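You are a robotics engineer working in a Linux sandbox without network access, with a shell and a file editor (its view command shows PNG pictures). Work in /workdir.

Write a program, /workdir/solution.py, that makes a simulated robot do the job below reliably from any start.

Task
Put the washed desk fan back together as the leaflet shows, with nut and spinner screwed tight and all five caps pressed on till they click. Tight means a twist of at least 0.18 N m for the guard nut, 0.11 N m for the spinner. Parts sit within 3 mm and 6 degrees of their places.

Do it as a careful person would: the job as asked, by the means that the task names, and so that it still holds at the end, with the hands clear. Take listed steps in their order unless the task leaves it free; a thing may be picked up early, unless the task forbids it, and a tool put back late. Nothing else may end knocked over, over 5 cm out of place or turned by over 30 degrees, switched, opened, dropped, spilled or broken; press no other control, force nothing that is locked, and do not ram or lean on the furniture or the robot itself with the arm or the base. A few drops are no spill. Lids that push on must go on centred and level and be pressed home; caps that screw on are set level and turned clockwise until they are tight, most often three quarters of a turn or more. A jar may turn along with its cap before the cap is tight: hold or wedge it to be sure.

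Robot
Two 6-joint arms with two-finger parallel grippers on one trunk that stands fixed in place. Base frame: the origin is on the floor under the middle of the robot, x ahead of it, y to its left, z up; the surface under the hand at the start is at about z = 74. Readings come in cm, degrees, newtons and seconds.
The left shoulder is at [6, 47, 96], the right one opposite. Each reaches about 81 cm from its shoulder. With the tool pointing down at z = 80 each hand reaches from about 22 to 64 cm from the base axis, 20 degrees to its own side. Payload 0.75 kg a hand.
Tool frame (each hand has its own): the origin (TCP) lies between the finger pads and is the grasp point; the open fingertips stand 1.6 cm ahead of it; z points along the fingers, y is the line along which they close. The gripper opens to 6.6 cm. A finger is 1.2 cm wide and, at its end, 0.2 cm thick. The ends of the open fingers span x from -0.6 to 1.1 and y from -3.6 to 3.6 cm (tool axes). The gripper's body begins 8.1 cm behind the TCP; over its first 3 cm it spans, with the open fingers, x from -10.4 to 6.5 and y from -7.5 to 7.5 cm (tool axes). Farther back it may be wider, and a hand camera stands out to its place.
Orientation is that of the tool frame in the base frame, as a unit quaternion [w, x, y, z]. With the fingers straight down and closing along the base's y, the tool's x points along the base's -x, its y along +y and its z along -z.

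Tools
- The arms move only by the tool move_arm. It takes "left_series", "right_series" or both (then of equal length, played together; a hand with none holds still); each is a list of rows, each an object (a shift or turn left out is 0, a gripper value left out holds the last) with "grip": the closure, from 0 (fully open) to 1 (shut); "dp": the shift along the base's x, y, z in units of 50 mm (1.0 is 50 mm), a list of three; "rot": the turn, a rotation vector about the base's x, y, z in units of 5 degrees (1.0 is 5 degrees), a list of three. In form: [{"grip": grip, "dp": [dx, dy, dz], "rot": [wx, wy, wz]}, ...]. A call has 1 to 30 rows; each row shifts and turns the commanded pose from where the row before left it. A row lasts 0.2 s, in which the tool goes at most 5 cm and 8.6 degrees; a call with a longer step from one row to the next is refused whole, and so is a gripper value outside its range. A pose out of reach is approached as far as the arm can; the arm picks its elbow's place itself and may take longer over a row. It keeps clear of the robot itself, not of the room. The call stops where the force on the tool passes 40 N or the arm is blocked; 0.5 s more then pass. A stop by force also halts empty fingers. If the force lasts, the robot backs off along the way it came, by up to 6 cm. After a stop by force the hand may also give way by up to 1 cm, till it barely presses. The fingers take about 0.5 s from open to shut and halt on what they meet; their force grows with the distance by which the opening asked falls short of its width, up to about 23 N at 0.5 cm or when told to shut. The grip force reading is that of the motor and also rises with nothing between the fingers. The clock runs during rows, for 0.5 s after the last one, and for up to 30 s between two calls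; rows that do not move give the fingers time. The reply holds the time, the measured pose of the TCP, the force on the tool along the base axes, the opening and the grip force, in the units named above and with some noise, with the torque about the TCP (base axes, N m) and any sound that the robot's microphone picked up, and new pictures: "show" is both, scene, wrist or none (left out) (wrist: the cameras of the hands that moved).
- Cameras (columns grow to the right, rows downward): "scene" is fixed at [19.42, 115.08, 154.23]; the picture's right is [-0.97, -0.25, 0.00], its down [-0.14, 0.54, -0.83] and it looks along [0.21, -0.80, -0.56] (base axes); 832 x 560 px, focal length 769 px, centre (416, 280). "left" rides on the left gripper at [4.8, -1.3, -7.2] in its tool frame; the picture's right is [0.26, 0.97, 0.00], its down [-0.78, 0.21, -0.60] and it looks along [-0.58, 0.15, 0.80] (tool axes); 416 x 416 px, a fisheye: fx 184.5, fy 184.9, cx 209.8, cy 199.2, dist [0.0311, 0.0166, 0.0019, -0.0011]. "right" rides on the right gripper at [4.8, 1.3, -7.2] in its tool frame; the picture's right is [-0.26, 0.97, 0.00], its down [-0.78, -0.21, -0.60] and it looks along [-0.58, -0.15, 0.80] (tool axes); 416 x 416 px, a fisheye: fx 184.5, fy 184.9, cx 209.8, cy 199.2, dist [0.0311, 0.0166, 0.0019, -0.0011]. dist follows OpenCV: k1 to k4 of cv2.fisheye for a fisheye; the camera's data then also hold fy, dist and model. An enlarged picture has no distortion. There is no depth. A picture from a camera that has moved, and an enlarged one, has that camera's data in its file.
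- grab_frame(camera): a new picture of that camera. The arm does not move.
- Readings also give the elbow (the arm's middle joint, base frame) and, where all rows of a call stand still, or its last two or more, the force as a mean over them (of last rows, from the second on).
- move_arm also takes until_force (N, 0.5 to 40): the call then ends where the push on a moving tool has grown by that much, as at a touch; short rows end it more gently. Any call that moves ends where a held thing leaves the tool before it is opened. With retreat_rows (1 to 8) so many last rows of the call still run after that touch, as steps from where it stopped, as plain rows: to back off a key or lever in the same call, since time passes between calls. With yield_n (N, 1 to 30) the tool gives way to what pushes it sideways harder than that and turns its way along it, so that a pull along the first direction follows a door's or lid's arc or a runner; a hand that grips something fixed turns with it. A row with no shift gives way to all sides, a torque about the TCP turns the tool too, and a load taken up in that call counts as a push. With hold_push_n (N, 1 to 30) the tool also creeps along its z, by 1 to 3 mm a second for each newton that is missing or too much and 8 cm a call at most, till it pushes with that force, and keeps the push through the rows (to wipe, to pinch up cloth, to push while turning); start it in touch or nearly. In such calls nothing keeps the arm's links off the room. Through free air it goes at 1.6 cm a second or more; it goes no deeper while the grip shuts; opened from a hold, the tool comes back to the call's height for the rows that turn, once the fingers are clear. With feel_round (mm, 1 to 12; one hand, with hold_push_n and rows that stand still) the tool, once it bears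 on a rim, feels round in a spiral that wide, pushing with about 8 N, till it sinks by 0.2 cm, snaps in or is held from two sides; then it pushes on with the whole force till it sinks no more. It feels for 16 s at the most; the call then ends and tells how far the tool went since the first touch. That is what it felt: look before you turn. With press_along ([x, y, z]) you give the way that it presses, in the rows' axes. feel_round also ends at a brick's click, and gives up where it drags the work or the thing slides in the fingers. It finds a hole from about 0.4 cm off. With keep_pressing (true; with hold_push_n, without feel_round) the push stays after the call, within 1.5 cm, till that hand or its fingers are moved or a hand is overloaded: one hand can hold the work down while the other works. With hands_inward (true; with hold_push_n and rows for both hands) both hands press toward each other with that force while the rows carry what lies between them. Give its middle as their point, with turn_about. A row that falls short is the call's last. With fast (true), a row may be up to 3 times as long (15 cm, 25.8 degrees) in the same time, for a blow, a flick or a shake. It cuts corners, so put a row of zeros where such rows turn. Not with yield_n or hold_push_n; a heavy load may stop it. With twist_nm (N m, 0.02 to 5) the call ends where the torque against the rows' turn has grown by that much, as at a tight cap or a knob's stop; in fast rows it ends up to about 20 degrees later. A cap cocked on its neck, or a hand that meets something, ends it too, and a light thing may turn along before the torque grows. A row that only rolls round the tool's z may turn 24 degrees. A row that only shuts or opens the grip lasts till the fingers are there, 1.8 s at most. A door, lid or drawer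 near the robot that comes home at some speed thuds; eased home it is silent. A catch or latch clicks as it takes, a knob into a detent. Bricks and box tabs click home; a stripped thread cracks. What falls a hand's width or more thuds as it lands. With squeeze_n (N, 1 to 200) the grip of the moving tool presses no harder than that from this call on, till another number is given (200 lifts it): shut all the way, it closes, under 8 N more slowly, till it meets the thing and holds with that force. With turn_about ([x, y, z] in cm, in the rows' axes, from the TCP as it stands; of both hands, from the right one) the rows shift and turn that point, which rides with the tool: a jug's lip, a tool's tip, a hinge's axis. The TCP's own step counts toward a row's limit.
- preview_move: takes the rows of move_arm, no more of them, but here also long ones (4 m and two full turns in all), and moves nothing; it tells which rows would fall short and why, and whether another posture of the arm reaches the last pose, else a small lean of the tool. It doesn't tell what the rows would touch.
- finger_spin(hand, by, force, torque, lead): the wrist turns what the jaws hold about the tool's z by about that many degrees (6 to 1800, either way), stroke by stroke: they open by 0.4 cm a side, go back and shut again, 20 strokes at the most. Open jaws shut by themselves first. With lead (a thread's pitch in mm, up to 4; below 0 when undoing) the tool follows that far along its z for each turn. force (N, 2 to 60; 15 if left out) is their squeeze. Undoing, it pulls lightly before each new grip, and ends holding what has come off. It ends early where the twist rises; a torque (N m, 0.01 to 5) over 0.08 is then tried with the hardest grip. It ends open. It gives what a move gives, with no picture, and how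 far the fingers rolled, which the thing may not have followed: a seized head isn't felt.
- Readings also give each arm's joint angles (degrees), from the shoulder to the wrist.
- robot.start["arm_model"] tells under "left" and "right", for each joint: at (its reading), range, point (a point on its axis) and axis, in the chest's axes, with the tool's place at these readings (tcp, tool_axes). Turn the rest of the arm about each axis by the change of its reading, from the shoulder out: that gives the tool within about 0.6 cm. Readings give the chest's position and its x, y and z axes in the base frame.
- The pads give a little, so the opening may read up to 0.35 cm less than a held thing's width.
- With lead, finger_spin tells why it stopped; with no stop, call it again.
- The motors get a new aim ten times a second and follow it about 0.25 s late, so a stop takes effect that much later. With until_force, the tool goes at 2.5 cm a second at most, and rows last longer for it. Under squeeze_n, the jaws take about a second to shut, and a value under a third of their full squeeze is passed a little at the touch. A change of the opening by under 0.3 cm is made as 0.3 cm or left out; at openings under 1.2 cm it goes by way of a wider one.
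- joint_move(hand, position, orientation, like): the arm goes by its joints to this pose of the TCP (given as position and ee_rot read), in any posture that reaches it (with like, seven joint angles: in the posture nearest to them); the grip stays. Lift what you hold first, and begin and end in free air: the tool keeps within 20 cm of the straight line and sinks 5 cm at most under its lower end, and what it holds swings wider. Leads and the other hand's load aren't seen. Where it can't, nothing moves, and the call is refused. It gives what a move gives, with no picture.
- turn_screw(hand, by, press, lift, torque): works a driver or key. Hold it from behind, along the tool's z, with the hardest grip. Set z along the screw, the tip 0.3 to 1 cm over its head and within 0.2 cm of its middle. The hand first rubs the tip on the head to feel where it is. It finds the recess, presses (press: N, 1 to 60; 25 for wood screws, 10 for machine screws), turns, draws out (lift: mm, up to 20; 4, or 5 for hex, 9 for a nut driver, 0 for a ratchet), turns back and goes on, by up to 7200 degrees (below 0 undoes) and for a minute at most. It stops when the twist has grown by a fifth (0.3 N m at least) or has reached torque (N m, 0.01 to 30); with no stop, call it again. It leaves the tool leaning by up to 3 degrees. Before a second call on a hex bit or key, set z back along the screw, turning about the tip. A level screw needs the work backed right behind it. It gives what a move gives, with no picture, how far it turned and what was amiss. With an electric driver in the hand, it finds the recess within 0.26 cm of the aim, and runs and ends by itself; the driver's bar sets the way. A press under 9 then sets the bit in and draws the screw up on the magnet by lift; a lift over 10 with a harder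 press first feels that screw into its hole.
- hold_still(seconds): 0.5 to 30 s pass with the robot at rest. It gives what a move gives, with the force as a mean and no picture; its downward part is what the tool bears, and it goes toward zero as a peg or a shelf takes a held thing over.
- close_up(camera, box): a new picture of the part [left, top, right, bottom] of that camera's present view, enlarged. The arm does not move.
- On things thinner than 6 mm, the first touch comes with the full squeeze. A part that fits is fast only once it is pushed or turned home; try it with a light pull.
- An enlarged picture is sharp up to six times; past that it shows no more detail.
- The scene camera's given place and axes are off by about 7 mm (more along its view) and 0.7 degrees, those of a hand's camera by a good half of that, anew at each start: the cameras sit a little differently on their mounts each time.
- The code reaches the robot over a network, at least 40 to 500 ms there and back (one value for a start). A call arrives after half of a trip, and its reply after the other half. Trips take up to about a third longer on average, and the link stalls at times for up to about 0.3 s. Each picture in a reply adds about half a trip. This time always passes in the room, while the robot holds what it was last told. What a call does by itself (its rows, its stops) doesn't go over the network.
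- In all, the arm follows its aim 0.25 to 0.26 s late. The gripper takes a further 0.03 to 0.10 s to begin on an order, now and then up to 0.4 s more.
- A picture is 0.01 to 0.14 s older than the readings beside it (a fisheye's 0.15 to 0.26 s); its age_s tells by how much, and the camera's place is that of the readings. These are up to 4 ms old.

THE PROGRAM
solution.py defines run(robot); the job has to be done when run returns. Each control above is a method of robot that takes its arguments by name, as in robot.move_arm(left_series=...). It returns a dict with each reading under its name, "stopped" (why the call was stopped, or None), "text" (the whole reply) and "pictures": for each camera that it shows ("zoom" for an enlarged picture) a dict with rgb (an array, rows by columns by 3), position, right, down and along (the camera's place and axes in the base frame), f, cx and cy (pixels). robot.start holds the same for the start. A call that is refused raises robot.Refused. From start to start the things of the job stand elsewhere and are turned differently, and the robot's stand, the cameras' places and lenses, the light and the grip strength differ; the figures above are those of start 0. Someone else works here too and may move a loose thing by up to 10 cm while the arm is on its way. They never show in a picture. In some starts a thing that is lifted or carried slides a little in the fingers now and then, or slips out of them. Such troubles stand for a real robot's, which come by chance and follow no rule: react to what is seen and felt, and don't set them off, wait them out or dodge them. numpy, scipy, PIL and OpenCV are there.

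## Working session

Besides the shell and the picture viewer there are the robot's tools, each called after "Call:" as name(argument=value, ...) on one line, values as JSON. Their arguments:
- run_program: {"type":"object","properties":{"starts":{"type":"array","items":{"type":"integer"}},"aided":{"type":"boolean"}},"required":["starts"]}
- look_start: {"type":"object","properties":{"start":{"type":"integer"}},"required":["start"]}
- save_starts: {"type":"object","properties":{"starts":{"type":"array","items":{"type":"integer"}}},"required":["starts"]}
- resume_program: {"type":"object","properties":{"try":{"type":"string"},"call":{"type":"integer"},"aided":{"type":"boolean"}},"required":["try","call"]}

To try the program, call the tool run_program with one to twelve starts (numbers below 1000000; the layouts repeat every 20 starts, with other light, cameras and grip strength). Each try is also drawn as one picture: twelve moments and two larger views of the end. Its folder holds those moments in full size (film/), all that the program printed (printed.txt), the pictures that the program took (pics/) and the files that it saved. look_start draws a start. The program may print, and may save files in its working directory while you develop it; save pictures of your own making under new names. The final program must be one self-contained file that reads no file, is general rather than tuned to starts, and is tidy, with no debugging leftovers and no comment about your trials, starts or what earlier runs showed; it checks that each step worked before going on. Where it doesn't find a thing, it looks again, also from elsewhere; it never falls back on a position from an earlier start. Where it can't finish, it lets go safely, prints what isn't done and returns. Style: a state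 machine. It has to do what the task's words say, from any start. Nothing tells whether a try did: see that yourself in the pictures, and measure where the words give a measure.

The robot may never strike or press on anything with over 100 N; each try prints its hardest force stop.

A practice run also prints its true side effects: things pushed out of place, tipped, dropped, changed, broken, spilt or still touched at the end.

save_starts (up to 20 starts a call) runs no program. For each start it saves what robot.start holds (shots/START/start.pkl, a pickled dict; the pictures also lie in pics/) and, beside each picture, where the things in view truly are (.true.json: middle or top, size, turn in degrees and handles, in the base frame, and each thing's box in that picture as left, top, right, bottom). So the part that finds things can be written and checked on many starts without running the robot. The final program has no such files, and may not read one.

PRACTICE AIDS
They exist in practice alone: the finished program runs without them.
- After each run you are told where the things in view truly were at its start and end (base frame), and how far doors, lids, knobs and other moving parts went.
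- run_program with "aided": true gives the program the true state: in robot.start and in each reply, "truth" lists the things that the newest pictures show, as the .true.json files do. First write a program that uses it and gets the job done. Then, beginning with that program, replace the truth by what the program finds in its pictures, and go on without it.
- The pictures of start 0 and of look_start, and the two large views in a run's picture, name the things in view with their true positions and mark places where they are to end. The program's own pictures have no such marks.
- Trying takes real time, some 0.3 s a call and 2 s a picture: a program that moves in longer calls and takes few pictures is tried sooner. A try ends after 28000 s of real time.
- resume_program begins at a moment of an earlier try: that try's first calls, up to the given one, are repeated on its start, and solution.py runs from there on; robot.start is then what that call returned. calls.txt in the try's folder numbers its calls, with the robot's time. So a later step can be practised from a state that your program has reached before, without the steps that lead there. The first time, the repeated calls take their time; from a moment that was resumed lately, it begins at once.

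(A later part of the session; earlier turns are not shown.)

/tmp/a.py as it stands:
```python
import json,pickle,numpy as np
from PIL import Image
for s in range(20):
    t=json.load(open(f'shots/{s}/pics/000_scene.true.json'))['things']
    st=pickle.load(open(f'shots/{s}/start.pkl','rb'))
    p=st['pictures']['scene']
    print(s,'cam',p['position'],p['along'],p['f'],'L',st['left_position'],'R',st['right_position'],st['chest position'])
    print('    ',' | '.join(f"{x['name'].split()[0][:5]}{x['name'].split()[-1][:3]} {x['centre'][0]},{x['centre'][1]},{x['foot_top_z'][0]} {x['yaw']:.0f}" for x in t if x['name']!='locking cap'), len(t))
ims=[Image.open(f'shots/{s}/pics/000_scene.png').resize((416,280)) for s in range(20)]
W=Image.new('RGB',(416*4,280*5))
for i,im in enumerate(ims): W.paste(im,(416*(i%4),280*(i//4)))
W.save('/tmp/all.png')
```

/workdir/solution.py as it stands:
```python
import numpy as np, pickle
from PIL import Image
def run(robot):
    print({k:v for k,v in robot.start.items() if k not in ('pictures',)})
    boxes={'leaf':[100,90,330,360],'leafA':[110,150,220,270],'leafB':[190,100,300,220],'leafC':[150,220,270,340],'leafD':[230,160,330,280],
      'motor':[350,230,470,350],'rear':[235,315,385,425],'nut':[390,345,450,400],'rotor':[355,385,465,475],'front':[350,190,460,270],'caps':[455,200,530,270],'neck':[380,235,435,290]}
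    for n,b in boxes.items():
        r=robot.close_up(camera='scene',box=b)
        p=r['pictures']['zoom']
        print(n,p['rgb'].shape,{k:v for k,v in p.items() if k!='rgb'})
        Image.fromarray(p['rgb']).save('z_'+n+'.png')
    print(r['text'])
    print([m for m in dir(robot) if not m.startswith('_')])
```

```bash
cd /workdir && sed -i "s/,{x\['foot_top_z'\]\[0\]} {x\['yaw'\]:.0f}/,{x['centre'][2]} {x.get('yaw')}/" /tmp/a.py && python3 /tmp/a.py | tail -28
```

```text
6 cam [-17.14 -44.2  151.87] [ 0.5008  0.4927 -0.7116] 711.0 L [35.05, 3.0, 98.19] R [42.1, -38.08, 104.64] [0.0, 0.0, 96.0]
     fanmot 44.9,-3.5,82.0 -89.0 | reargua 49.5,18.7,76.9 -89.0 | fanrot 32.4,24.2,75.8 -89.0 | frontgua 49.4,-27.0,76.7 -89.0 | guardnut 34.6,11.9,75.1 -89.0 | spinnspi 35.3,-20.6,75.2 -89.0 | centrcap 28.8,-21.7,75.1 -89.0 | rotortra 42.0,21.0,74.7 -89.0 | guardtra 41.9,-29.0,74.7 -89.0 | orangclo 66.3,-62.0,76.6 None 14
7 cam [ 26.89 -70.5  123.88] [ 0.156   0.8855 -0.4376] 677.8 L [38.48, 27.48, 104.92] R [28.28, -5.44, 106.88] [0.01, 0.0, 96.0]
     fanmot 47.3,10.2,82.0 -104.0 | reargua 57.0,33.4,76.9 -86.0 | fanrot 39.7,38.1,75.8 -86.0 | frontgua 55.3,-14.3,76.7 -92.0 | guardnut 42.5,25.9,75.1 -86.0 | spinnspi 41.5,-7.4,75.2 -92.0 | centrcap 35.0,-8.2,75.1 -92.0 | rotortra 49.4,35.4,74.7 -86.0 | guardtra 47.8,-16.1,74.7 -92.0 13
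8 cam [ 31.4  -71.28 144.38] [ 0.0637  0.746  -0.6629] 672.5 L [33.69, 10.29, 98.27] R [32.42, -13.87, 102.75] [-0.01, -0.01, 96.01]
     fanmot 43.2,2.3,82.0 -91.0 | reargua 51.3,24.5,76.9 -92.0 | fanrot 34.5,30.9,75.8 -92.0 | frontgua 51.3,-22.7,76.7 -88.0 | guardnut 36.1,18.5,75.1 -92.0 | spinnspi 37.1,-16.7,75.2 -88.0 | centrcap 30.6,-18.0,75.1 -88.0 | rotortra 43.9,27.2,74.7 -92.0 | guardtra 43.9,-25.0,74.7 -88.0 13
9 cam [ 10.76 -71.4  144.34] [ 0.4317  0.6054 -0.6687] 722.3 L [35.06, 3.38, 98.19] R [29.25, -19.78, 110.73] [-0.0, -0.01, 96.0]
     fanmot 47.3,-3.4,82.0 -84.0 | reargua 55.0,19.0,76.9 -90.0 | fanrot 38.0,24.8,75.8 -90.0 | frontgua 55.3,-30.9,76.7 -93.0 | guardnut 40.1,12.4,75.1 -90.0 | spinnspi 41.7,-23.7,75.2 -93.0 | centrcap 35.1,-24.3,75.1 -93.0 | rotortra 47.5,21.5,74.7 -90.0 | guardtra 47.7,-32.5,74.7 -93.0 13
10 cam [  6.34  52.35 163.76] [ 0.2798 -0.4551 -0.8453] 664.9 L [32.37, 14.21, 103.97] R [33.2, -11.89, 105.03] [-0.01, 0.01, 96.0]
     fanmot 43.7,7.0,82.0 -95.0 | reargua 51.9,29.4,76.9 -87.0 | fanrot 34.7,34.5,75.8 -87.0 | frontgua 51.5,-21.1,76.7 -93.0 | guardnut 37.2,22.3,75.1 -87.0 | spinnspi 37.8,-14.0,75.2 -93.0 | centrcap 31.3,-14.7,75.1 -93.0 | guardtra 43.9,-22.8,74.7 -93.0 | rotortra 44.3,31.6,74.7 -87.0 13
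11 cam [ 28.05 -82.94 123.83] [ 0.2342  0.8752 -0.4233] 698.5 L [27.87, 7.42, 104.66] R [31.27, -16.32, 106.23] [0.02, -0.01, 96.0]
     fanmot 54.8,0.1,82.0 -90.0 | reargua 59.6,24.9,76.9 -91.0 | fanrot 42.7,31.0,75.8 -91.0 | frontgua 62.3,-25.9,76.7 -93.0 | guardnut 44.5,18.6,75.1 -91.0 | spinnspi 48.7,-18.6,75.2 -93.0 | centrcap 42.2,-19.3,75.1 -93.0 | guardtra 54.7,-27.5,74.7 -93.0 | rotortra 52.1,27.5,74.7 -91.0 13
12 cam [ -4.95 -69.73 127.49] [ 0.4676  0.743  -0.4788] 729.1 L [33.36, 11.56, 103.2] R [37.38, -18.56, 101.63] [-0.01, -0.01, 95.99]
     fanmot 43.4,0.0,82.0 -83.0 | reargua 49.5,25.5,76.9 -88.0 | fanrot 32.3,30.9,75.8 -88.0 | frontgua 51.6,-24.5,76.7 -94.0 | guardnut 34.7,18.6,75.1 -88.0 | spinnspi 38.1,-17.0,75.2 -94.0 | centrcap 31.6,-17.5,75.1 -94.0 | guardtra 44.0,-25.9,74.7 -94.0 | rotortra 41.9,27.8,74.7 -88.0 13
13 cam [ 32.29 -63.74 150.9 ] [ 0.1707  0.6732 -0.7195] 634.1 L [26.71, 11.1, 108.99] R [25.92, -12.76, 109.99] [-0.0, 0.01, 96.0]
     fanmot 54.0,0.2,82.0 -72.0 | reargua 61.2,23.3,76.9 -93.0 | fanrot 44.5,29.9,75.8 -93.0 | frontgua 62.3,-22.9,76.7 -90.0 | guardnut 45.9,17.5,75.1 -93.0 | spinnspi 48.2,-16.5,75.2 -90.0 | centrcap 41.7,-17.6,75.1 -90.0 11
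14 cam [ 32.5  -49.39 155.63] [ 0.1088  0.6043 -0.7893] 706.4 L [30.94, 17.03, 105.4] R [33.58, -10.53, 98.32] [-0.01, -0.01, 95.99]
     fanmot 47.9,9.6,82.0 -97.0 | reargua 57.0,34.1,76.9 -87.0 | fanrot 39.7,39.1,75.8 -87.0 | frontgua 55.2,-13.2,76.7 -93.0 | guardnut 42.3,26.9,75.1 -87.0 | spinnspi 41.6,-5.9,75.2 -93.0 | centrcap 35.1,-6.5,75.1 -93.0 | guardtra 47.6,-14.8,74.7 -93.0 | rotortra 49.4,36.2,74.7 -87.0 13
15 cam [ 22.45 -79.2  120.44] [ 0.1546  0.9033 -0.4001] 680.5 L [33.09, 12.08, 100.63] R [32.09, -14.72, 106.56] [-0.01, 0.01, 96.0]
     fanmot 43.8,0.6,82.0 -81.0 | reargua 49.6,22.1,76.9 -90.0 | fanrot 32.6,28.0,75.8 -90.0 | frontgua 49.2,-21.9,76.7 -91.0 | guardnut 34.5,15.7,75.1 -90.0 | spinnspi 35.3,-15.2,75.2 -91.0 | centrcap 28.8,-16.1,75.1 -91.0 | rotortra 42.1,24.7,74.7 -90.0 | guardtra 41.7,-23.8,74.7 -91.0 13
16 cam [ 10.31 -63.11 128.5 ] [ 0.4828  0.705  -0.5195] 767.2 L [35.25, 22.47, 105.99] R [34.2, -8.5, 104.26] [0.01, 0.01, 95.99]
     fanmot 52.5,10.8,82.0 -104.0 | reargua 62.5,34.4,76.9 -91.0 | fanrot 45.6,40.5,75.8 -91.0 | frontgua 59.6,-15.7,76.7 -89.0 | guardnut 47.4,28.1,75.1 -91.0 | spinnspi 45.5,-9.5,75.2 -89.0 | centrcap 39.0,-10.6,75.1 -89.0 | guardtra 52.2,-17.9,74.7 -89.0 | rotortra 55.1,37.0,74.7 -91.0 13
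17 cam [ 13.48 -88.75 123.69] [ 0.2954  0.8346 -0.465 ] 769.3 L [28.7, -1.3, 98.12] R [40.55, -35.65, 107.58] [0.0, -0.01, 96.0]
     fanmot 44.7,-10.0,82.0 -112.0 | reargua 50.8,14.7,76.9 -90.0 | fanrot 33.8,20.4,75.8 -90.0 | frontgua 50.7,-34.3,76.7 -94.0 | guardnut 35.9,8.1,75.1 -90.0 | spinnspi 37.2,-26.9,75.2 -94.0 | centrcap 30.7,-27.5,75.1 -94.0 | guardtra 43.1,-35.8,74.7 -94.0 | rotortra 43.3,17.2,74.7 -90.0 13
18 cam [ 18.43 -74.78 114.18] [ 0.275   0.8934 -0.3552] 749.5 L [26.11, 12.37, 107.84] R [32.01, -14.85, 101.26] [0.0, -0.0, 96.0]
     fanmot 48.1,6.0,82.0 -78.0 | reargua 58.1,28.9,76.9 -90.0 | fanrot 41.1,34.8,75.8 -90.0 | frontgua 55.6,-17.0,76.7 -85.0 | guardnut 43.1,22.5,75.1 -90.0 | spinnspi 41.0,-11.8,75.2 -85.0 | centrcap 34.7,-13.4,75.1 -85.0 | guardtra 48.3,-19.7,74.7 -85.0 12
19 cam [ 15.8  -58.91 158.74] [ 0.2194  0.5438 -0.81  ] 700.0 L [28.16, 6.31, 105.61] R [35.27, -22.38, 106.16] [-0.0, -0.01, 96.01]
     fanmot 44.1,-4.7,82.0 -84.0 | reargua 51.7,16.8,76.9 -90.0 | fanrot 34.6,22.6,75.8 -90.0 | frontgua 51.9,-28.2,76.7 -91.0 | guardnut 36.7,10.3,75.1 -90.0 | spinnspi 38.0,-21.4,75.2 -91.0 | centrcap 31.5,-22.3,75.1 -91.0 | guardtra 44.3,-30.1,74.7 -91.0 | rotortra 44.1,19.3,74.7 -90.0 13
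```

View /tmp/all.png

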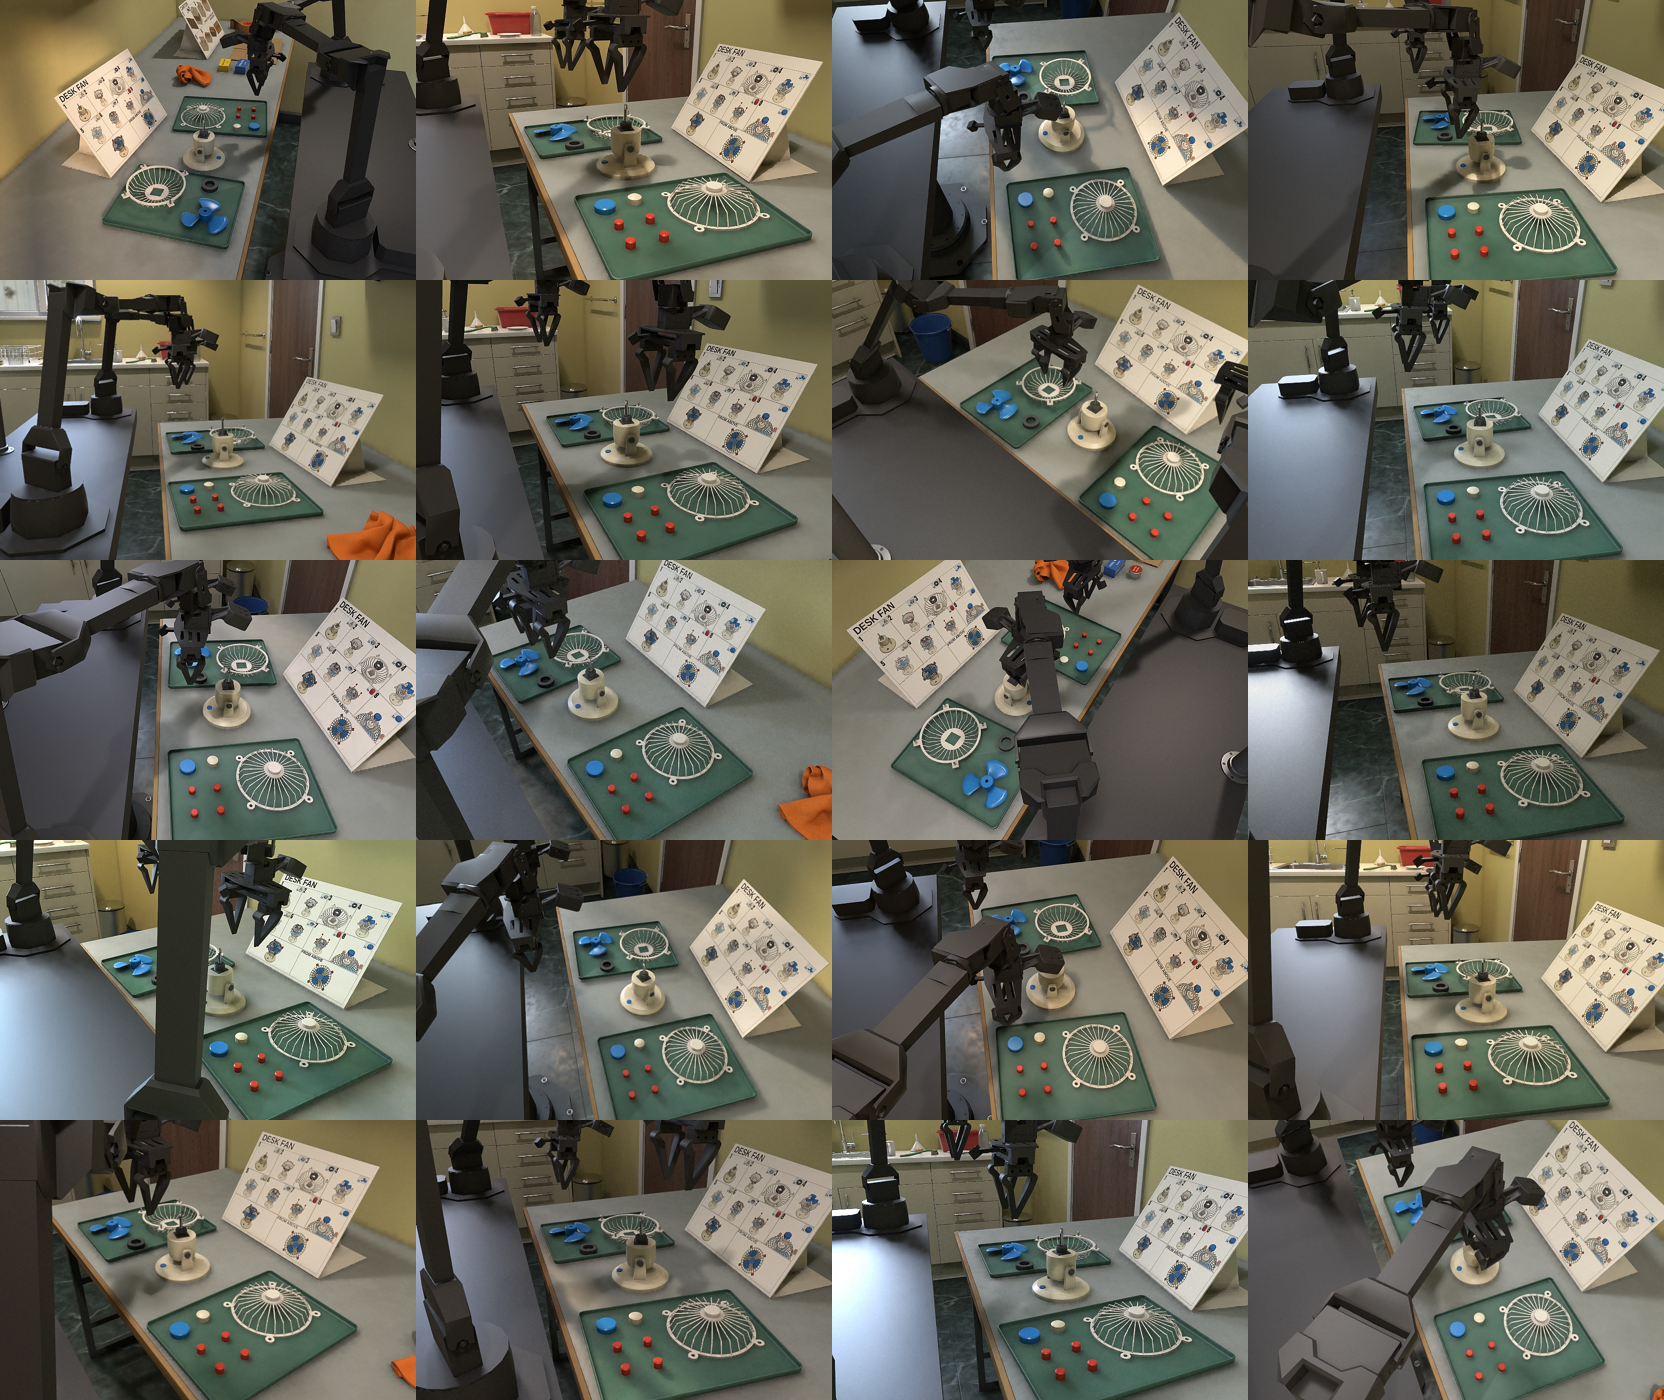

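```bash
mkdir -p /workdir/dev && cd /workdir
cat > dev/base0.py <<'EOF'
import numpy as np, pickle, time
from scipy.spatial.transform import Rotation as Rot
LOG=[]
def quatR(q): return Rot.from_quat([q[1],q[2],q[3],q[0]]).as_matrix()
def Rz(d): return Rot.from_euler('z',d,degrees=True).as_matrix()
DOWN=np.diag([-1.,1,-1])
class W:
    def __init__(s,robot):
        s.r=robot; s.last=robot.start; LOG.append(('start',{},robot.start))
        s.cmd={h:[np.array(robot.start[h+'_position'],float),quatR(robot.start[h+'_ee_rot'])] for h in('left','right')}
    def call(s,n,**k):
        t=time.time()
        r=getattr(s.r,n)(**k); r['wall']=time.time()-t; LOG.append((n,k,r))
        if 'left_position' in r: s.last=r
        return r
    def pos(s,h): return np.array(s.last[h+'_position'])
    def R(s,h): return quatR(s.last[h+'_ee_rot'])
    def go(s,h,p,R=None,grip=None,step=4.,still=0,**k):
        p0,R0=s.cmd[h]
        if R is None: R=R0
        d=np.array(p,float)-p0; w=Rot.from_matrix(R@R0.T).as_rotvec(degrees=True)
        n=int(max(1,np.ceil(np.linalg.norm(d)/step),np.ceil(np.linalg.norm(w)/8)))
        rows=[{'dp':list(d/n/5),'rot':list(w/n/5)} for i in range(n)]+[{'dp':[0,0,0]}]*still
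        if grip is not None: rows[0]=dict(rows[0],grip=grip)
        r=s.call('move_arm',**{h+'_series':rows},**k)
        s.cmd[h]=[np.array(p,float),R]
        return r
    def show(s,h,tag=''):
        p,R=s.cmd[h]
        print(tag,'t',s.last['time_s'],'cmd',p.round(2),'err',(s.pos(h)-p).round(2),'rot',Rot.from_matrix(s.R(h)@R.T).as_rotvec(degrees=True).round(1),'F',s.last[h+'_force'],'T',s.last[h+'_wrist_torque'],s.last['stopped'])
def save(): pickle.dump(LOG,open('log.pkl','wb'))
EOF
cat dev/base0.py > solution.py; cat >> solution.py <<'EOF'
def run(robot):
    w=W(robot)
    T={t['name']:np.array(t['centre']) for t in robot.start['truth']}
    try:
        h='left'
        w.go('right',[30,-30,100]); w.show('right')
        for i in range(3):
            w.go(h,w.cmd[h][0]); w.show(h,'zero')
        m=T['fan motor']
        r=w.go(h,[m[0],m[1],98]); w.show(h,'motor'); print(r['text'])
        for i in range(2):
            w.go(h,w.cmd[h][0]); w.show(h,'zero')
        r=w.call('grab_frame',camera=h); print(r['text'],r.keys(),r['wall'])
        r=w.call('close_up',camera=h,box=[130,60,290,220]); print(r['text'],r['pictures']['zoom']['rgb'].shape,{k:v for k,v in r['pictures']['zoom'].items() if k!='rgb'},r['wall'])
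        r=w.call('close_up',camera=h,box=[50,0,370,320]); print(r['text'],r['pictures']['zoom']['rgb'].shape,{k:v for k,v in r['pictures']['zoom'].items() if k!='rgb'},r['wall'])
        for ax in range(3):
            for sg in (1,-1):
                for i in range(6):
                    d=np.zeros(3); d[ax]=0.2*sg
                    w.go(h,w.cmd[h][0]+d); w.show(h,'s')
        w.go(h,[m[0],m[1],94]); w.show(h,'motor')
        r=w.call('grab_frame',camera=h)
        r=w.call('close_up',camera=h,box=[150,90,270,210])
        w.go(h,[m[0],m[1],98],grip=1,still=3); w.show(h,'motor')
        r=w.call('grab_frame',camera=h)
        r=w.call('close_up',camera=h,box=[150,150,270,270])
        g=T['rear guard']
        w.go(h,[g[0],g[1],98],grip=0); 
        w.go(h,[g[0],g[1],88]); w.show(h,'rear')
        r=w.call('grab_frame',camera=h)
        r=w.call('close_up',camera=h,box=[90,20,330,260])
        r=w.call('grab_frame',camera='scene')
        r=w.call('close_up',camera='scene',box=[200,130,420,400])
    finally: save()
EOF
```

```text
(no output)
```

Call:
run_program(starts=[0], aided=true)

```text
start 0: the program ran to its end; ended at 45 s after 58 calls; force stops 0; side effects: none; picture: runs/003_start0/film.png
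truly, at the start (base frame, cm): fan motor middle [48.1, 12.4, 82.0], turned -92.0 degrees; rear guard middle [57.5, 32.5, 76.9], turned -90.0 degrees; fan rotor middle [40.5, 38.3, 75.8], turned -90.0 degrees; front guard middle [55.7, -14.2, 76.7], turned -82.0 degrees; guard nut middle [42.5, 26.0, 75.1], turned -90.0 degrees; spinner middle [41.0, -9.6, 75.2], turned -82.0 degrees; centre cap middle [34.7, -11.5, 75.1], turned -82.0 degrees; locking cap middle [42.0, -17.5, 75.1], turned -82.0 degrees; locking cap middle [42.8, -23.5, 75.1], turned -82.0 degrees; locking cap middle [36.1, -18.3, 75.1], turned -82.0 degrees; locking cap middle [36.9, -24.3, 75.1], turned -82.0 degrees; guard tray middle [48.5, -17.2, 74.7], turned -82.0 degrees; rotor tray middle [50.0, 35.0, 74.7], turned -90.0 degrees
truly, at the end (base frame, cm): fan motor middle [48.1, 12.4, 82.0], turned -92.0 degrees; rear guard middle [57.5, 32.5, 76.9], turned -90.0 degrees; fan rotor middle [40.5, 38.3, 75.8], turned -90.0 degrees; front guard middle [55.7, -14.2, 76.7], turned -82.0 degrees; guard nut middle [42.5, 26.0, 75.1], turned -90.0 degrees; spinner middle [41.0, -9.6, 75.2], turned -82.0 degrees; centre cap middle [34.7, -11.5, 75.1], turned -82.0 degrees; locking cap middle [42.0, -17.5, 75.1], turned -82.0 degrees; locking cap middle [42.8, -23.5, 75.1], turned -82.0 degrees; locking cap middle [36.1, -18.3, 75.1], turned -82.0 degrees; locking cap middle [36.9, -24.3, 75.1], turned -82.0 degrees; rotor tray middle [50.0, 35.0, 74.7], turned -90.0 degrees; guard tray middle [48.5, -17.2, 74.7], turned -82.0 degrees; desk fan leaflet middle [81.8, 7.7, 87.3], turned -96.0 degrees; polish tin middle [40.0, -65.0, 75.6], turned -90.0 degrees
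1] F [1.9, -1.5, -4.2] T [-0.02, -0.06, -0.03] None
s t 24.9 cmd [48.1 13.2 98. ] err [ 0.05  0.18 -0.9 ] rot [0.2 0.7 0.1] F [-7.0, 5.8, -4.9] T [-0.24, -0.26, 0.04] None
s t 25.7 cmd [48.1 13.  98. ] err [ 0.    0.2  -0.53] rot [0.  0.5 0.1] F [-10.9, 10.0, -6.1] T [-0.17, -0.29, 0.01] None
s t 26.5 cmd [48.1 12.8 98. ] err [-0.04  0.17 -0.26] rot [-0.2  0.1  0. ] F [-14.9, 12.6, -4.5] T [-0.18, -0.26, -0.02] None
s t 27.4 cmd [48.1 12.6 98. ] err [-0.1   0.16 -0.16] rot [-0.2  0.1  0. ] F [-16.1, 14.5, -5.5] T [-0.17, -0.26, 0.03] None
s t 28.2 cmd [48.1 12.4 98. ] err [-0.03  0.17 -0.13] rot [-0.2 -0.   0.1] F [-16.3, 14.3, -5.9] T [-0.22, -0.25, -0.02] None
s t 29.0 cmd [48.1 12.4 98.2] err [-0.09  0.13 -0.07] rot [-0.2  0.1  0. ] F [-17.2, 13.6, -6.3] T [-0.16, -0.28, 0.03] None
s t 29.8 cmd [48.1 12.4 98.4] err [-0.05  0.09 -0.2 ] rot [-0.2  0.1  0. ] F [-3.3, 3.6, -0.8] T [-0.13, -0.18, -0.03] None
s t 30.7 cmd [48.1 12.4 98.6] err [-0.04  0.08 -0.09] rot [-0.2  0.   0. ] F [-16.5, 14.4, -5.5] T [-0.21, -0.25, 0.03] None
s t 31.5 cmd [48.1 12.4 98.8] err [-0.02  0.06 -0.15] rot [-0.2  0.1  0. ] F [-16.8, 13.5, -6.8] T [-0.18, -0.29, 0.02] None
s t 32.3 cmd [48.1 12.4 99. ] err [-0.02  0.07 -0.19] rot [-0.2  0.1  0. ] F [-16.7, 13.5, -6.5] T [-0.21, -0.26, 0.04] None
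s t 33.1 cmd [48.1 12.4 99.2] err [-0.01  0.06 -0.04] rot [-0.2  0.   0. ] F [-17.4, 13.9, -6.1] T [-0.2, -0.27, 0.0] None
s t 34.0 cmd [48.1 12.4 99. ] err [ 0.02  0.05 -0.09] rot [-0.2  0.2  0. ] F [6.7, -5.8, 4.2] T [0.24, 0.21, 0.0] None
s t 34.8 cmd [48.1 12.4 98.8] err [ 0.03  0.02 -0.33] rot [-0.1  0.3  0. ] F [8.5, -6.2, 4.9] T [0.23, 0.25, -0.04] None
s t 35.6 cmd [48.1 12.4 98.6] err [ 0.02  0.02 -0.61] rot [0.1 0.6 0. ] F [11.0, -8.8, 5.0] T [0.19, 0.27, 0.0] None
s t 36.4 cmd [48.1 12.4 98.4] err [-0.01  0.06 -1.  ] rot [0.3 0.8 0. ] F [16.1, -12.8, 5.4] T [0.23, 0.27, 0.02] None
s t 37.3 cmd [48.1 12.4 98.2] err [ 0.03  0.02 -0.93] rot [0.3 0.7 0. ] F [14.1, -10.6, 4.9] T [0.23, 0.25, 0.01] None
s t 38.1 cmd [48.1 12.4 98. ] err [-0.03  0.09 -1.47] rot [0.6 1.1 0. ] F [19.8, -18.0, 5.2] T [0.2, 0.25, 0.0] None
motor t 39.0 cmd [48.1 12.4 94. ] err [-0.01  0.02 -1.53] rot [0.6 1.3 0. ] F [19.5, -16.4, 1.2] T [0.19, 0.22, 0.03] None
motor t 40.8 cmd [48.1 12.4 98. ] err [ 0.06 -0.01 -0.19] rot [-0.2  0.1 -0.1] F [-5.1, 3.6, 0.0] T [0.02, -0.02, 0.0] None
rear t 44.2 cmd [57.5 32.5 88. ] err [-0.12  0.18  0.23] rot [-0.7 -0.1  0.2] F [1.0, -0.1, 3.5] T [0.02, 0.24, 0.04] None
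```

```bash
cd /workdir && head -75 runs/003_start0/printed.txt | cut -c1-700 | grep -v '^right_\|^chest'; ls runs/003_start0/pics | grep png
cat > dev/mont.py <<'EOF'
import sys
from PIL import Image
def mont(fs,out='/tmp/m.png',cols=3,size=None):
    ims=[Image.open(f) if isinstance(f,str) else Image.fromarray(f) for f in fs]
    if size: ims=[im.resize((size,int(size*im.height/im.width)),Image.LANCZOS) for im in ims]
    w=max(i.width for i in ims);h=max(i.height for i in ims)
    cols=min(cols,len(ims))
    W=Image.new('RGB',(w*cols,h*((len(ims)+cols-1)//cols)))
    for i,im in enumerate(ims): W.paste(im,(w*(i%cols),h*(i//cols)))
    W.save(out)
if __name__=='__main__': mont(sys.argv[2:],cols=int(sys.argv[1]))
EOF
python3 dev/mont.py 3 $(ls runs/003_start0/pics/*.png | grep -v 000_ | head -9)
```

```text
 t 1.9 cmd [ 30. -30. 100.] err [0.02 0.3  0.15] rot [ 0.1  0.2 -0.1] F [7.5, 5.6, 1.8] T [-0.08, 0.13, -0.05] None
zero t 2.7 cmd [ 30.79  17.46 106.94] err [-0.01  0.   -0.02] rot [0. 0. 0.] F [3.5, -2.4, 1.7] T [0.14, 0.09, -0.02] None
zero t 3.6 cmd [ 30.79  17.46 106.94] err [-0.01  0.01 -0.03] rot [0. 0. 0.] F [2.7, -4.1, 3.1] T [0.17, 0.13, 0.03] None
zero t 4.4 cmd [ 30.79  17.46 106.94] err [-0.01  0.01 -0.03] rot [0. 0. 0.] F [2.9, -3.2, 2.4] T [0.14, 0.12, 0.02] None
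motor t 6.2 cmd [48.1 12.4 98. ] err [ 0.11  0.44 -0.29] rot [-0.2  0.1  0.2] F [-15.4, 11.9, -5.1] T [-0.16, -0.2, 0.0] None
time_s: 6.2
left_position: [48.21, 12.84, 97.71]
left_ee_rot: [-0.005, 0.0, 1.0, 0.004]
left_force: [-15.4, 11.9, -5.1]
left_wrist_torque: [-0.16, -0.2, 0.0]
left_opening: 6.6
left_finger_force: 0.0
left_joint angles: [39.0, 43.1, 0.0, 39.6, 0.0, 98.2, 38.9]
left_elbow: [25.28, 31.4, 113.8]
left joints allow a turn about the tool's z of: [210.0, -130.0]
zero t 7.0 cmd [48.1 12.4 98. ] err [ 0.17  0.4  -0.24] rot [-0.3 -0.   0.2] F [-16.6, 13.6, -6.3] T [-0.16, -0.28, 0.03] None
zero t 7.9 cmd [48.1 12.4 98. ] err [ 0.17  0.39 -0.24] rot [-0.3 -0.   0.2] F [-16.0, 13.0, -4.7] T [-0.16, -0.28, 0.0] None
taken dict_keys(['stopped', 'text', 'taken', 'truth', 'pictures', 'wall']) 0.9851500988006592
2.01 times; it has an f, cx and cy of its own (416, 416, 3) {'position': array([ 43.52,  11.44, 105.  ]), 'right': array([-0.2559,  0.9667,  0.0099]), 'down': array([0.7808, 0.2007, 0.5917]), 'along': array([ 0.5699,  0.1592, -0.8062]), 'f': 371.5, 'cx': 207.2, 'cy': 366.2, 'age_s': 0.166} 0.6245744228363037
0.53 times; it has an f, cx and cy of its own (416, 416, 3) {'position': array([ 43.52,  11.44, 105.  ]), 'right': array([-0.2559,  0.9667,  0.0099]), 'down': array([0.7808, 0.2007, 0.5917]), 'along': array([ 0.5699,  0.1592, -0.8062]), 'f': 97.0, 'cx': 207.8, 'cy': 207.8, 'age_s': 0.179} 0.6331274509429932
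s t 9.2 cmd [48.3 12.4 98. ] err [ 0.11  0.27 -0.25] rot [-0.2  0.1  0.2] F [-17.2, 13.9, -5.4] T [-0.21, -0.27, 0.02] None
s t 10.1 cmd [48.5 12.4 98. ] err [ 0.01  0.2  -0.25] rot [-0.2  0.1  0.1] F [-17.4, 13.4, -5.4] T [-0.21, -0.29, 0.02] None
s t 10.9 cmd [48.7 12.4 98. ] err [-0.11  0.13 -0.23] rot [-0.2  0.   0. ] F [-16.2, 13.7, -5.7] T [-0.19, -0.29, 0.04] None
s t 11.7 cmd [48.9 12.4 98. ] err [-0.19  0.05 -0.22] rot [-0.2  0.1  0. ] F [-17.2, 13.4, -5.7] T [-0.19, -0.23, 0.0] None
s t 12.5 cmd [49.1 12.4 98. ] err [-0.22 -0.03 -0.19] rot [-0.2  0.   0. ] F [-17.1, 14.1, -5.5] T [-0.18, -0.26, 0.02] None
s t 13.3 cmd [49.3 12.4 98. ] err [-0.23 -0.07 -0.2 ] rot [-0.2  0.1  0. ] F [-17.8, 14.4, -6.2] T [-0.21, -0.24, 0.05] None
s t 14.2 cmd [49.1 12.4 98. ] err [-0.02 -0.07 -0.19] rot [-0.2  0.1  0. ] F [-10.8, 8.3, -2.6] T [-0.08, -0.13, 0.0] None
s t 15.0 cmd [48.9 12.4 98. ] err [ 0.04  0.05 -1.26] rot [0.6 1.  0. ] F [18.6, -14.2, 4.5] T [0.22, 0.24, -0.03] None
s t 15.8 cmd [48.7 12.4 98. ] err [ 0.12  0.17 -1.62] rot [0.7 1.4 0. ] F [23.5, -18.8, 4.2] T [0.22, 0.25, -0.03] None
s t 16.6 cmd [48.5 12.4 98. ] err [ 0.04  0.16 -1.65] rot [0.7 1.4 0.1] F [23.4, -17.9, 4.3] T [0.22, 0.21, 0.01] None
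s t 17.5 cmd [48.3 12.4 98. ] err [ 0.07  0.11 -1.69] rot [0.8 1.4 0.1] F [22.8, -18.7, 4.3] T [0.21, 0.26, -0.01] None
s t 18.3 cmd [48.1 12.4 98. ] err [ 0.    0.04 -1.59] rot [0.8 1.3 0.1] F [22.0, -18.5, 3.6] T [0.23, 0.2, 0.0] None
s t 19.1 cmd [48.1 12.6 98. ] err [-0.12 -0.07 -1.55] rot [0.8 1.3 0. ] F [21.9, -17.5, 4.6] T [0.21, 0.22, 0.0] None
s t 19.9 cmd [48.1 12.8 98. ] err [-0.15 -0.22 -1.55] rot [ 0.7  1.3 -0.1] F [21.9, -18.4, 4.0] T [0.22, 0.23, 0.02] None
s t 20.8 cmd [48.1 13.  98. ] err [-0.16 -0.15 -1.53] rot [0.7 1.3 0. ] F [21.9, -18.6, 3.4] T [0.18, 0.22, 0.01] None
s t 21.6 cmd [48.1 13.2 98. ] err [-0.08 -0.13 -1.43] rot [0.7 1.3 0. ] F [14.6, -12.4, 0.4] T [0.02, 0.02, 0.04] None
s t 22.4 cmd [48.1 13.4 98. ] err [-0.13 -0.14 -1.41] rot [0.7 1.4 0. ] F [21.0, -17.9, 3.6] T [0.17, 0.25, 0.01] None
s t 23.2 cmd [48.1 13.6 98. ] err [-0.06 -0.12 -1.47] rot [0.7 1.4 0.1] F [21.7, -17.4, 3.2] T [0.23, 0.25, 0.03] None
s t 24.1 cmd [48.1 13.4 98. ] err [-0.06  0.08 -1.45] rot [0.7 1.3 0.1] F [1.9, -1.5, -4.2] T [-0.02, -0.06, -0.03] None
s t 24.9 cmd [48.1 13.2 98. ] err [ 0.05  0.18 -0.9 ] rot [0.2 0.7 0.1] F [-7.0, 5.8, -4.9] T [-0.24, -0.26, 0.04] None
s t 25.7 cmd [48.1 13.  98. ] err [ 0.    0.2  -0.53] rot [0.  0.5 0.1] F [-10.9, 10.0, -6.1] T [-0.17, -0.29, 0.01] None
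s t 26.5 cmd [48.1 12.8 98. ] err [-0.04  0.17 -0.26] rot [-0.2  0.1  0. ] F [-14.9, 12.6, -4.5] T [-0.18, -0.26, -0.02] None
s t 27.4 cmd [48.1 12.6 98. ] err [-0.1   0.16 -0.16] rot [-0.2  0.1  0. ] F [-16.1, 14.5, -5.5] T [-0.17, -0.26, 0.03] None
s t 28.2 cmd [48.1 12.4 98. ] err [-0.03  0.17 -0.13] rot [-0.2 -0.   0.1] F [-16.3, 14.3, -5.9] T [-0.22, -0.25, -0.02] None
s t 29.0 cmd [48.1 12.4 98.2] err [-0.09  0.13 -0.07] rot [-0.2  0.1  0. ] F [-17.2, 13.6, -6.3] T [-0.16, -0.28, 0.03] None
s t 29.8 cmd [48.1 12.4 98.4] err [-0.05  0.09 -0.2 ] rot [-0.2  0.1  0. ] F [-3.3, 3.6, -0.8] T [-0.13, -0.18, -0.03] None
s t 30.7 cmd [48.1 12.4 98.6] err [-0.04  0.08 -0.09] rot [-0.2  0.   0. ] F [-16.5, 14.4, -5.5] T [-0.21, -0.25, 0.03] None
s t 31.5 cmd [48.1 12.4 98.8] err [-0.02  0.06 -0.15] rot [-0.2  0.1  0. ] F [-16.8, 13.5, -6.8] T [-0.18, -0.29, 0.02] None
s t 32.3 cmd [48.1 12.4 99. ] err [-0.02  0.07 -0.19] rot [-0.2  0.1  0. ] F [-16.7, 13.5, -6.5] T [-0.21, -0.26, 0.04] None
s t 33.1 cmd [48.1 12.4 99.2] err [-0.01  0.06 -0.04] rot [-0.2  0.   0. ] F [-17.4, 13.9, -6.1] T [-0.2, -0.27, 0.0] None
s t 34.0 cmd [48.1 12.4 99. ] err [ 0.02  0.05 -0.09] rot [-0.2  0.2  0. ] F [6.7, -5.8, 4.2] T [0.24, 0.21, 0.0] None
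s t 34.8 cmd [48.1 12.4 98.8] err [ 0.03  0.02 -0.33] rot [-0.1  0.3  0. ] F [8.5, -6.2, 4.9] T [0.23, 0.25, -0.04] None
s t 35.6 cmd [48.1 12.4 98.6] err [ 0.02  0.02 -0.61] rot [0.1 0.6 0. ] F [11.0, -8.8, 5.0] T [0.19, 0.27, 0.0] None
s t 36.4 cmd [48.1 12.4 98.4] err [-0.01  0.06 -1.  ] rot [0.3 0.8 0. ] F [16.1, -12.8, 5.4] T [0.23, 0.27, 0.02] None
s t 37.3 cmd [48.1 12.4 98.2] err [ 0.03  0.02 -0.93] rot [0.3 0.7 0. ] F [14.1, -10.6, 4.9] T [0.23, 0.25, 0.01] None
s t 38.1 cmd [48.1 12.4 98. ] err [-0.03  0.09 -1.47] rot [0.6 1.1 0. ] F [19.8, -18.0, 5.2] T [0.2, 0.25, 0.0] None
motor t 39.0 cmd [48.1 12.4 94. ] err [-0.01  0.02 -1.53] rot [0.6 1.3 0. ] F [19.5, -16.4, 1.2] T [0.19, 0.22, 0.03] None
motor t 40.8 cmd [48.1 12.4 98. ] err [ 0.06 -0.01 -0.19] rot [-0.2  0.1 -0.1] F [-5.1, 3.6, 0.0] T [0.02, -0.02, 0.0] None
rear t 44.2 cmd [57.5 32.5 88. ] err [-0.12  0.18  0.23] rot [-0.7 -0.1  0.2] F [1.0, -0.1, 3.5] T [0.02, 0.24, 0.04] None
000_left.png
000_right.png
000_scene.png
009_left.png
010_zoom.png
011_zoom.png
054_left.png
055_zoom.png
058_left.png
059_zoom.png
062_left.png
063_zoom.png
064_scene.png
065_zoom.png
```

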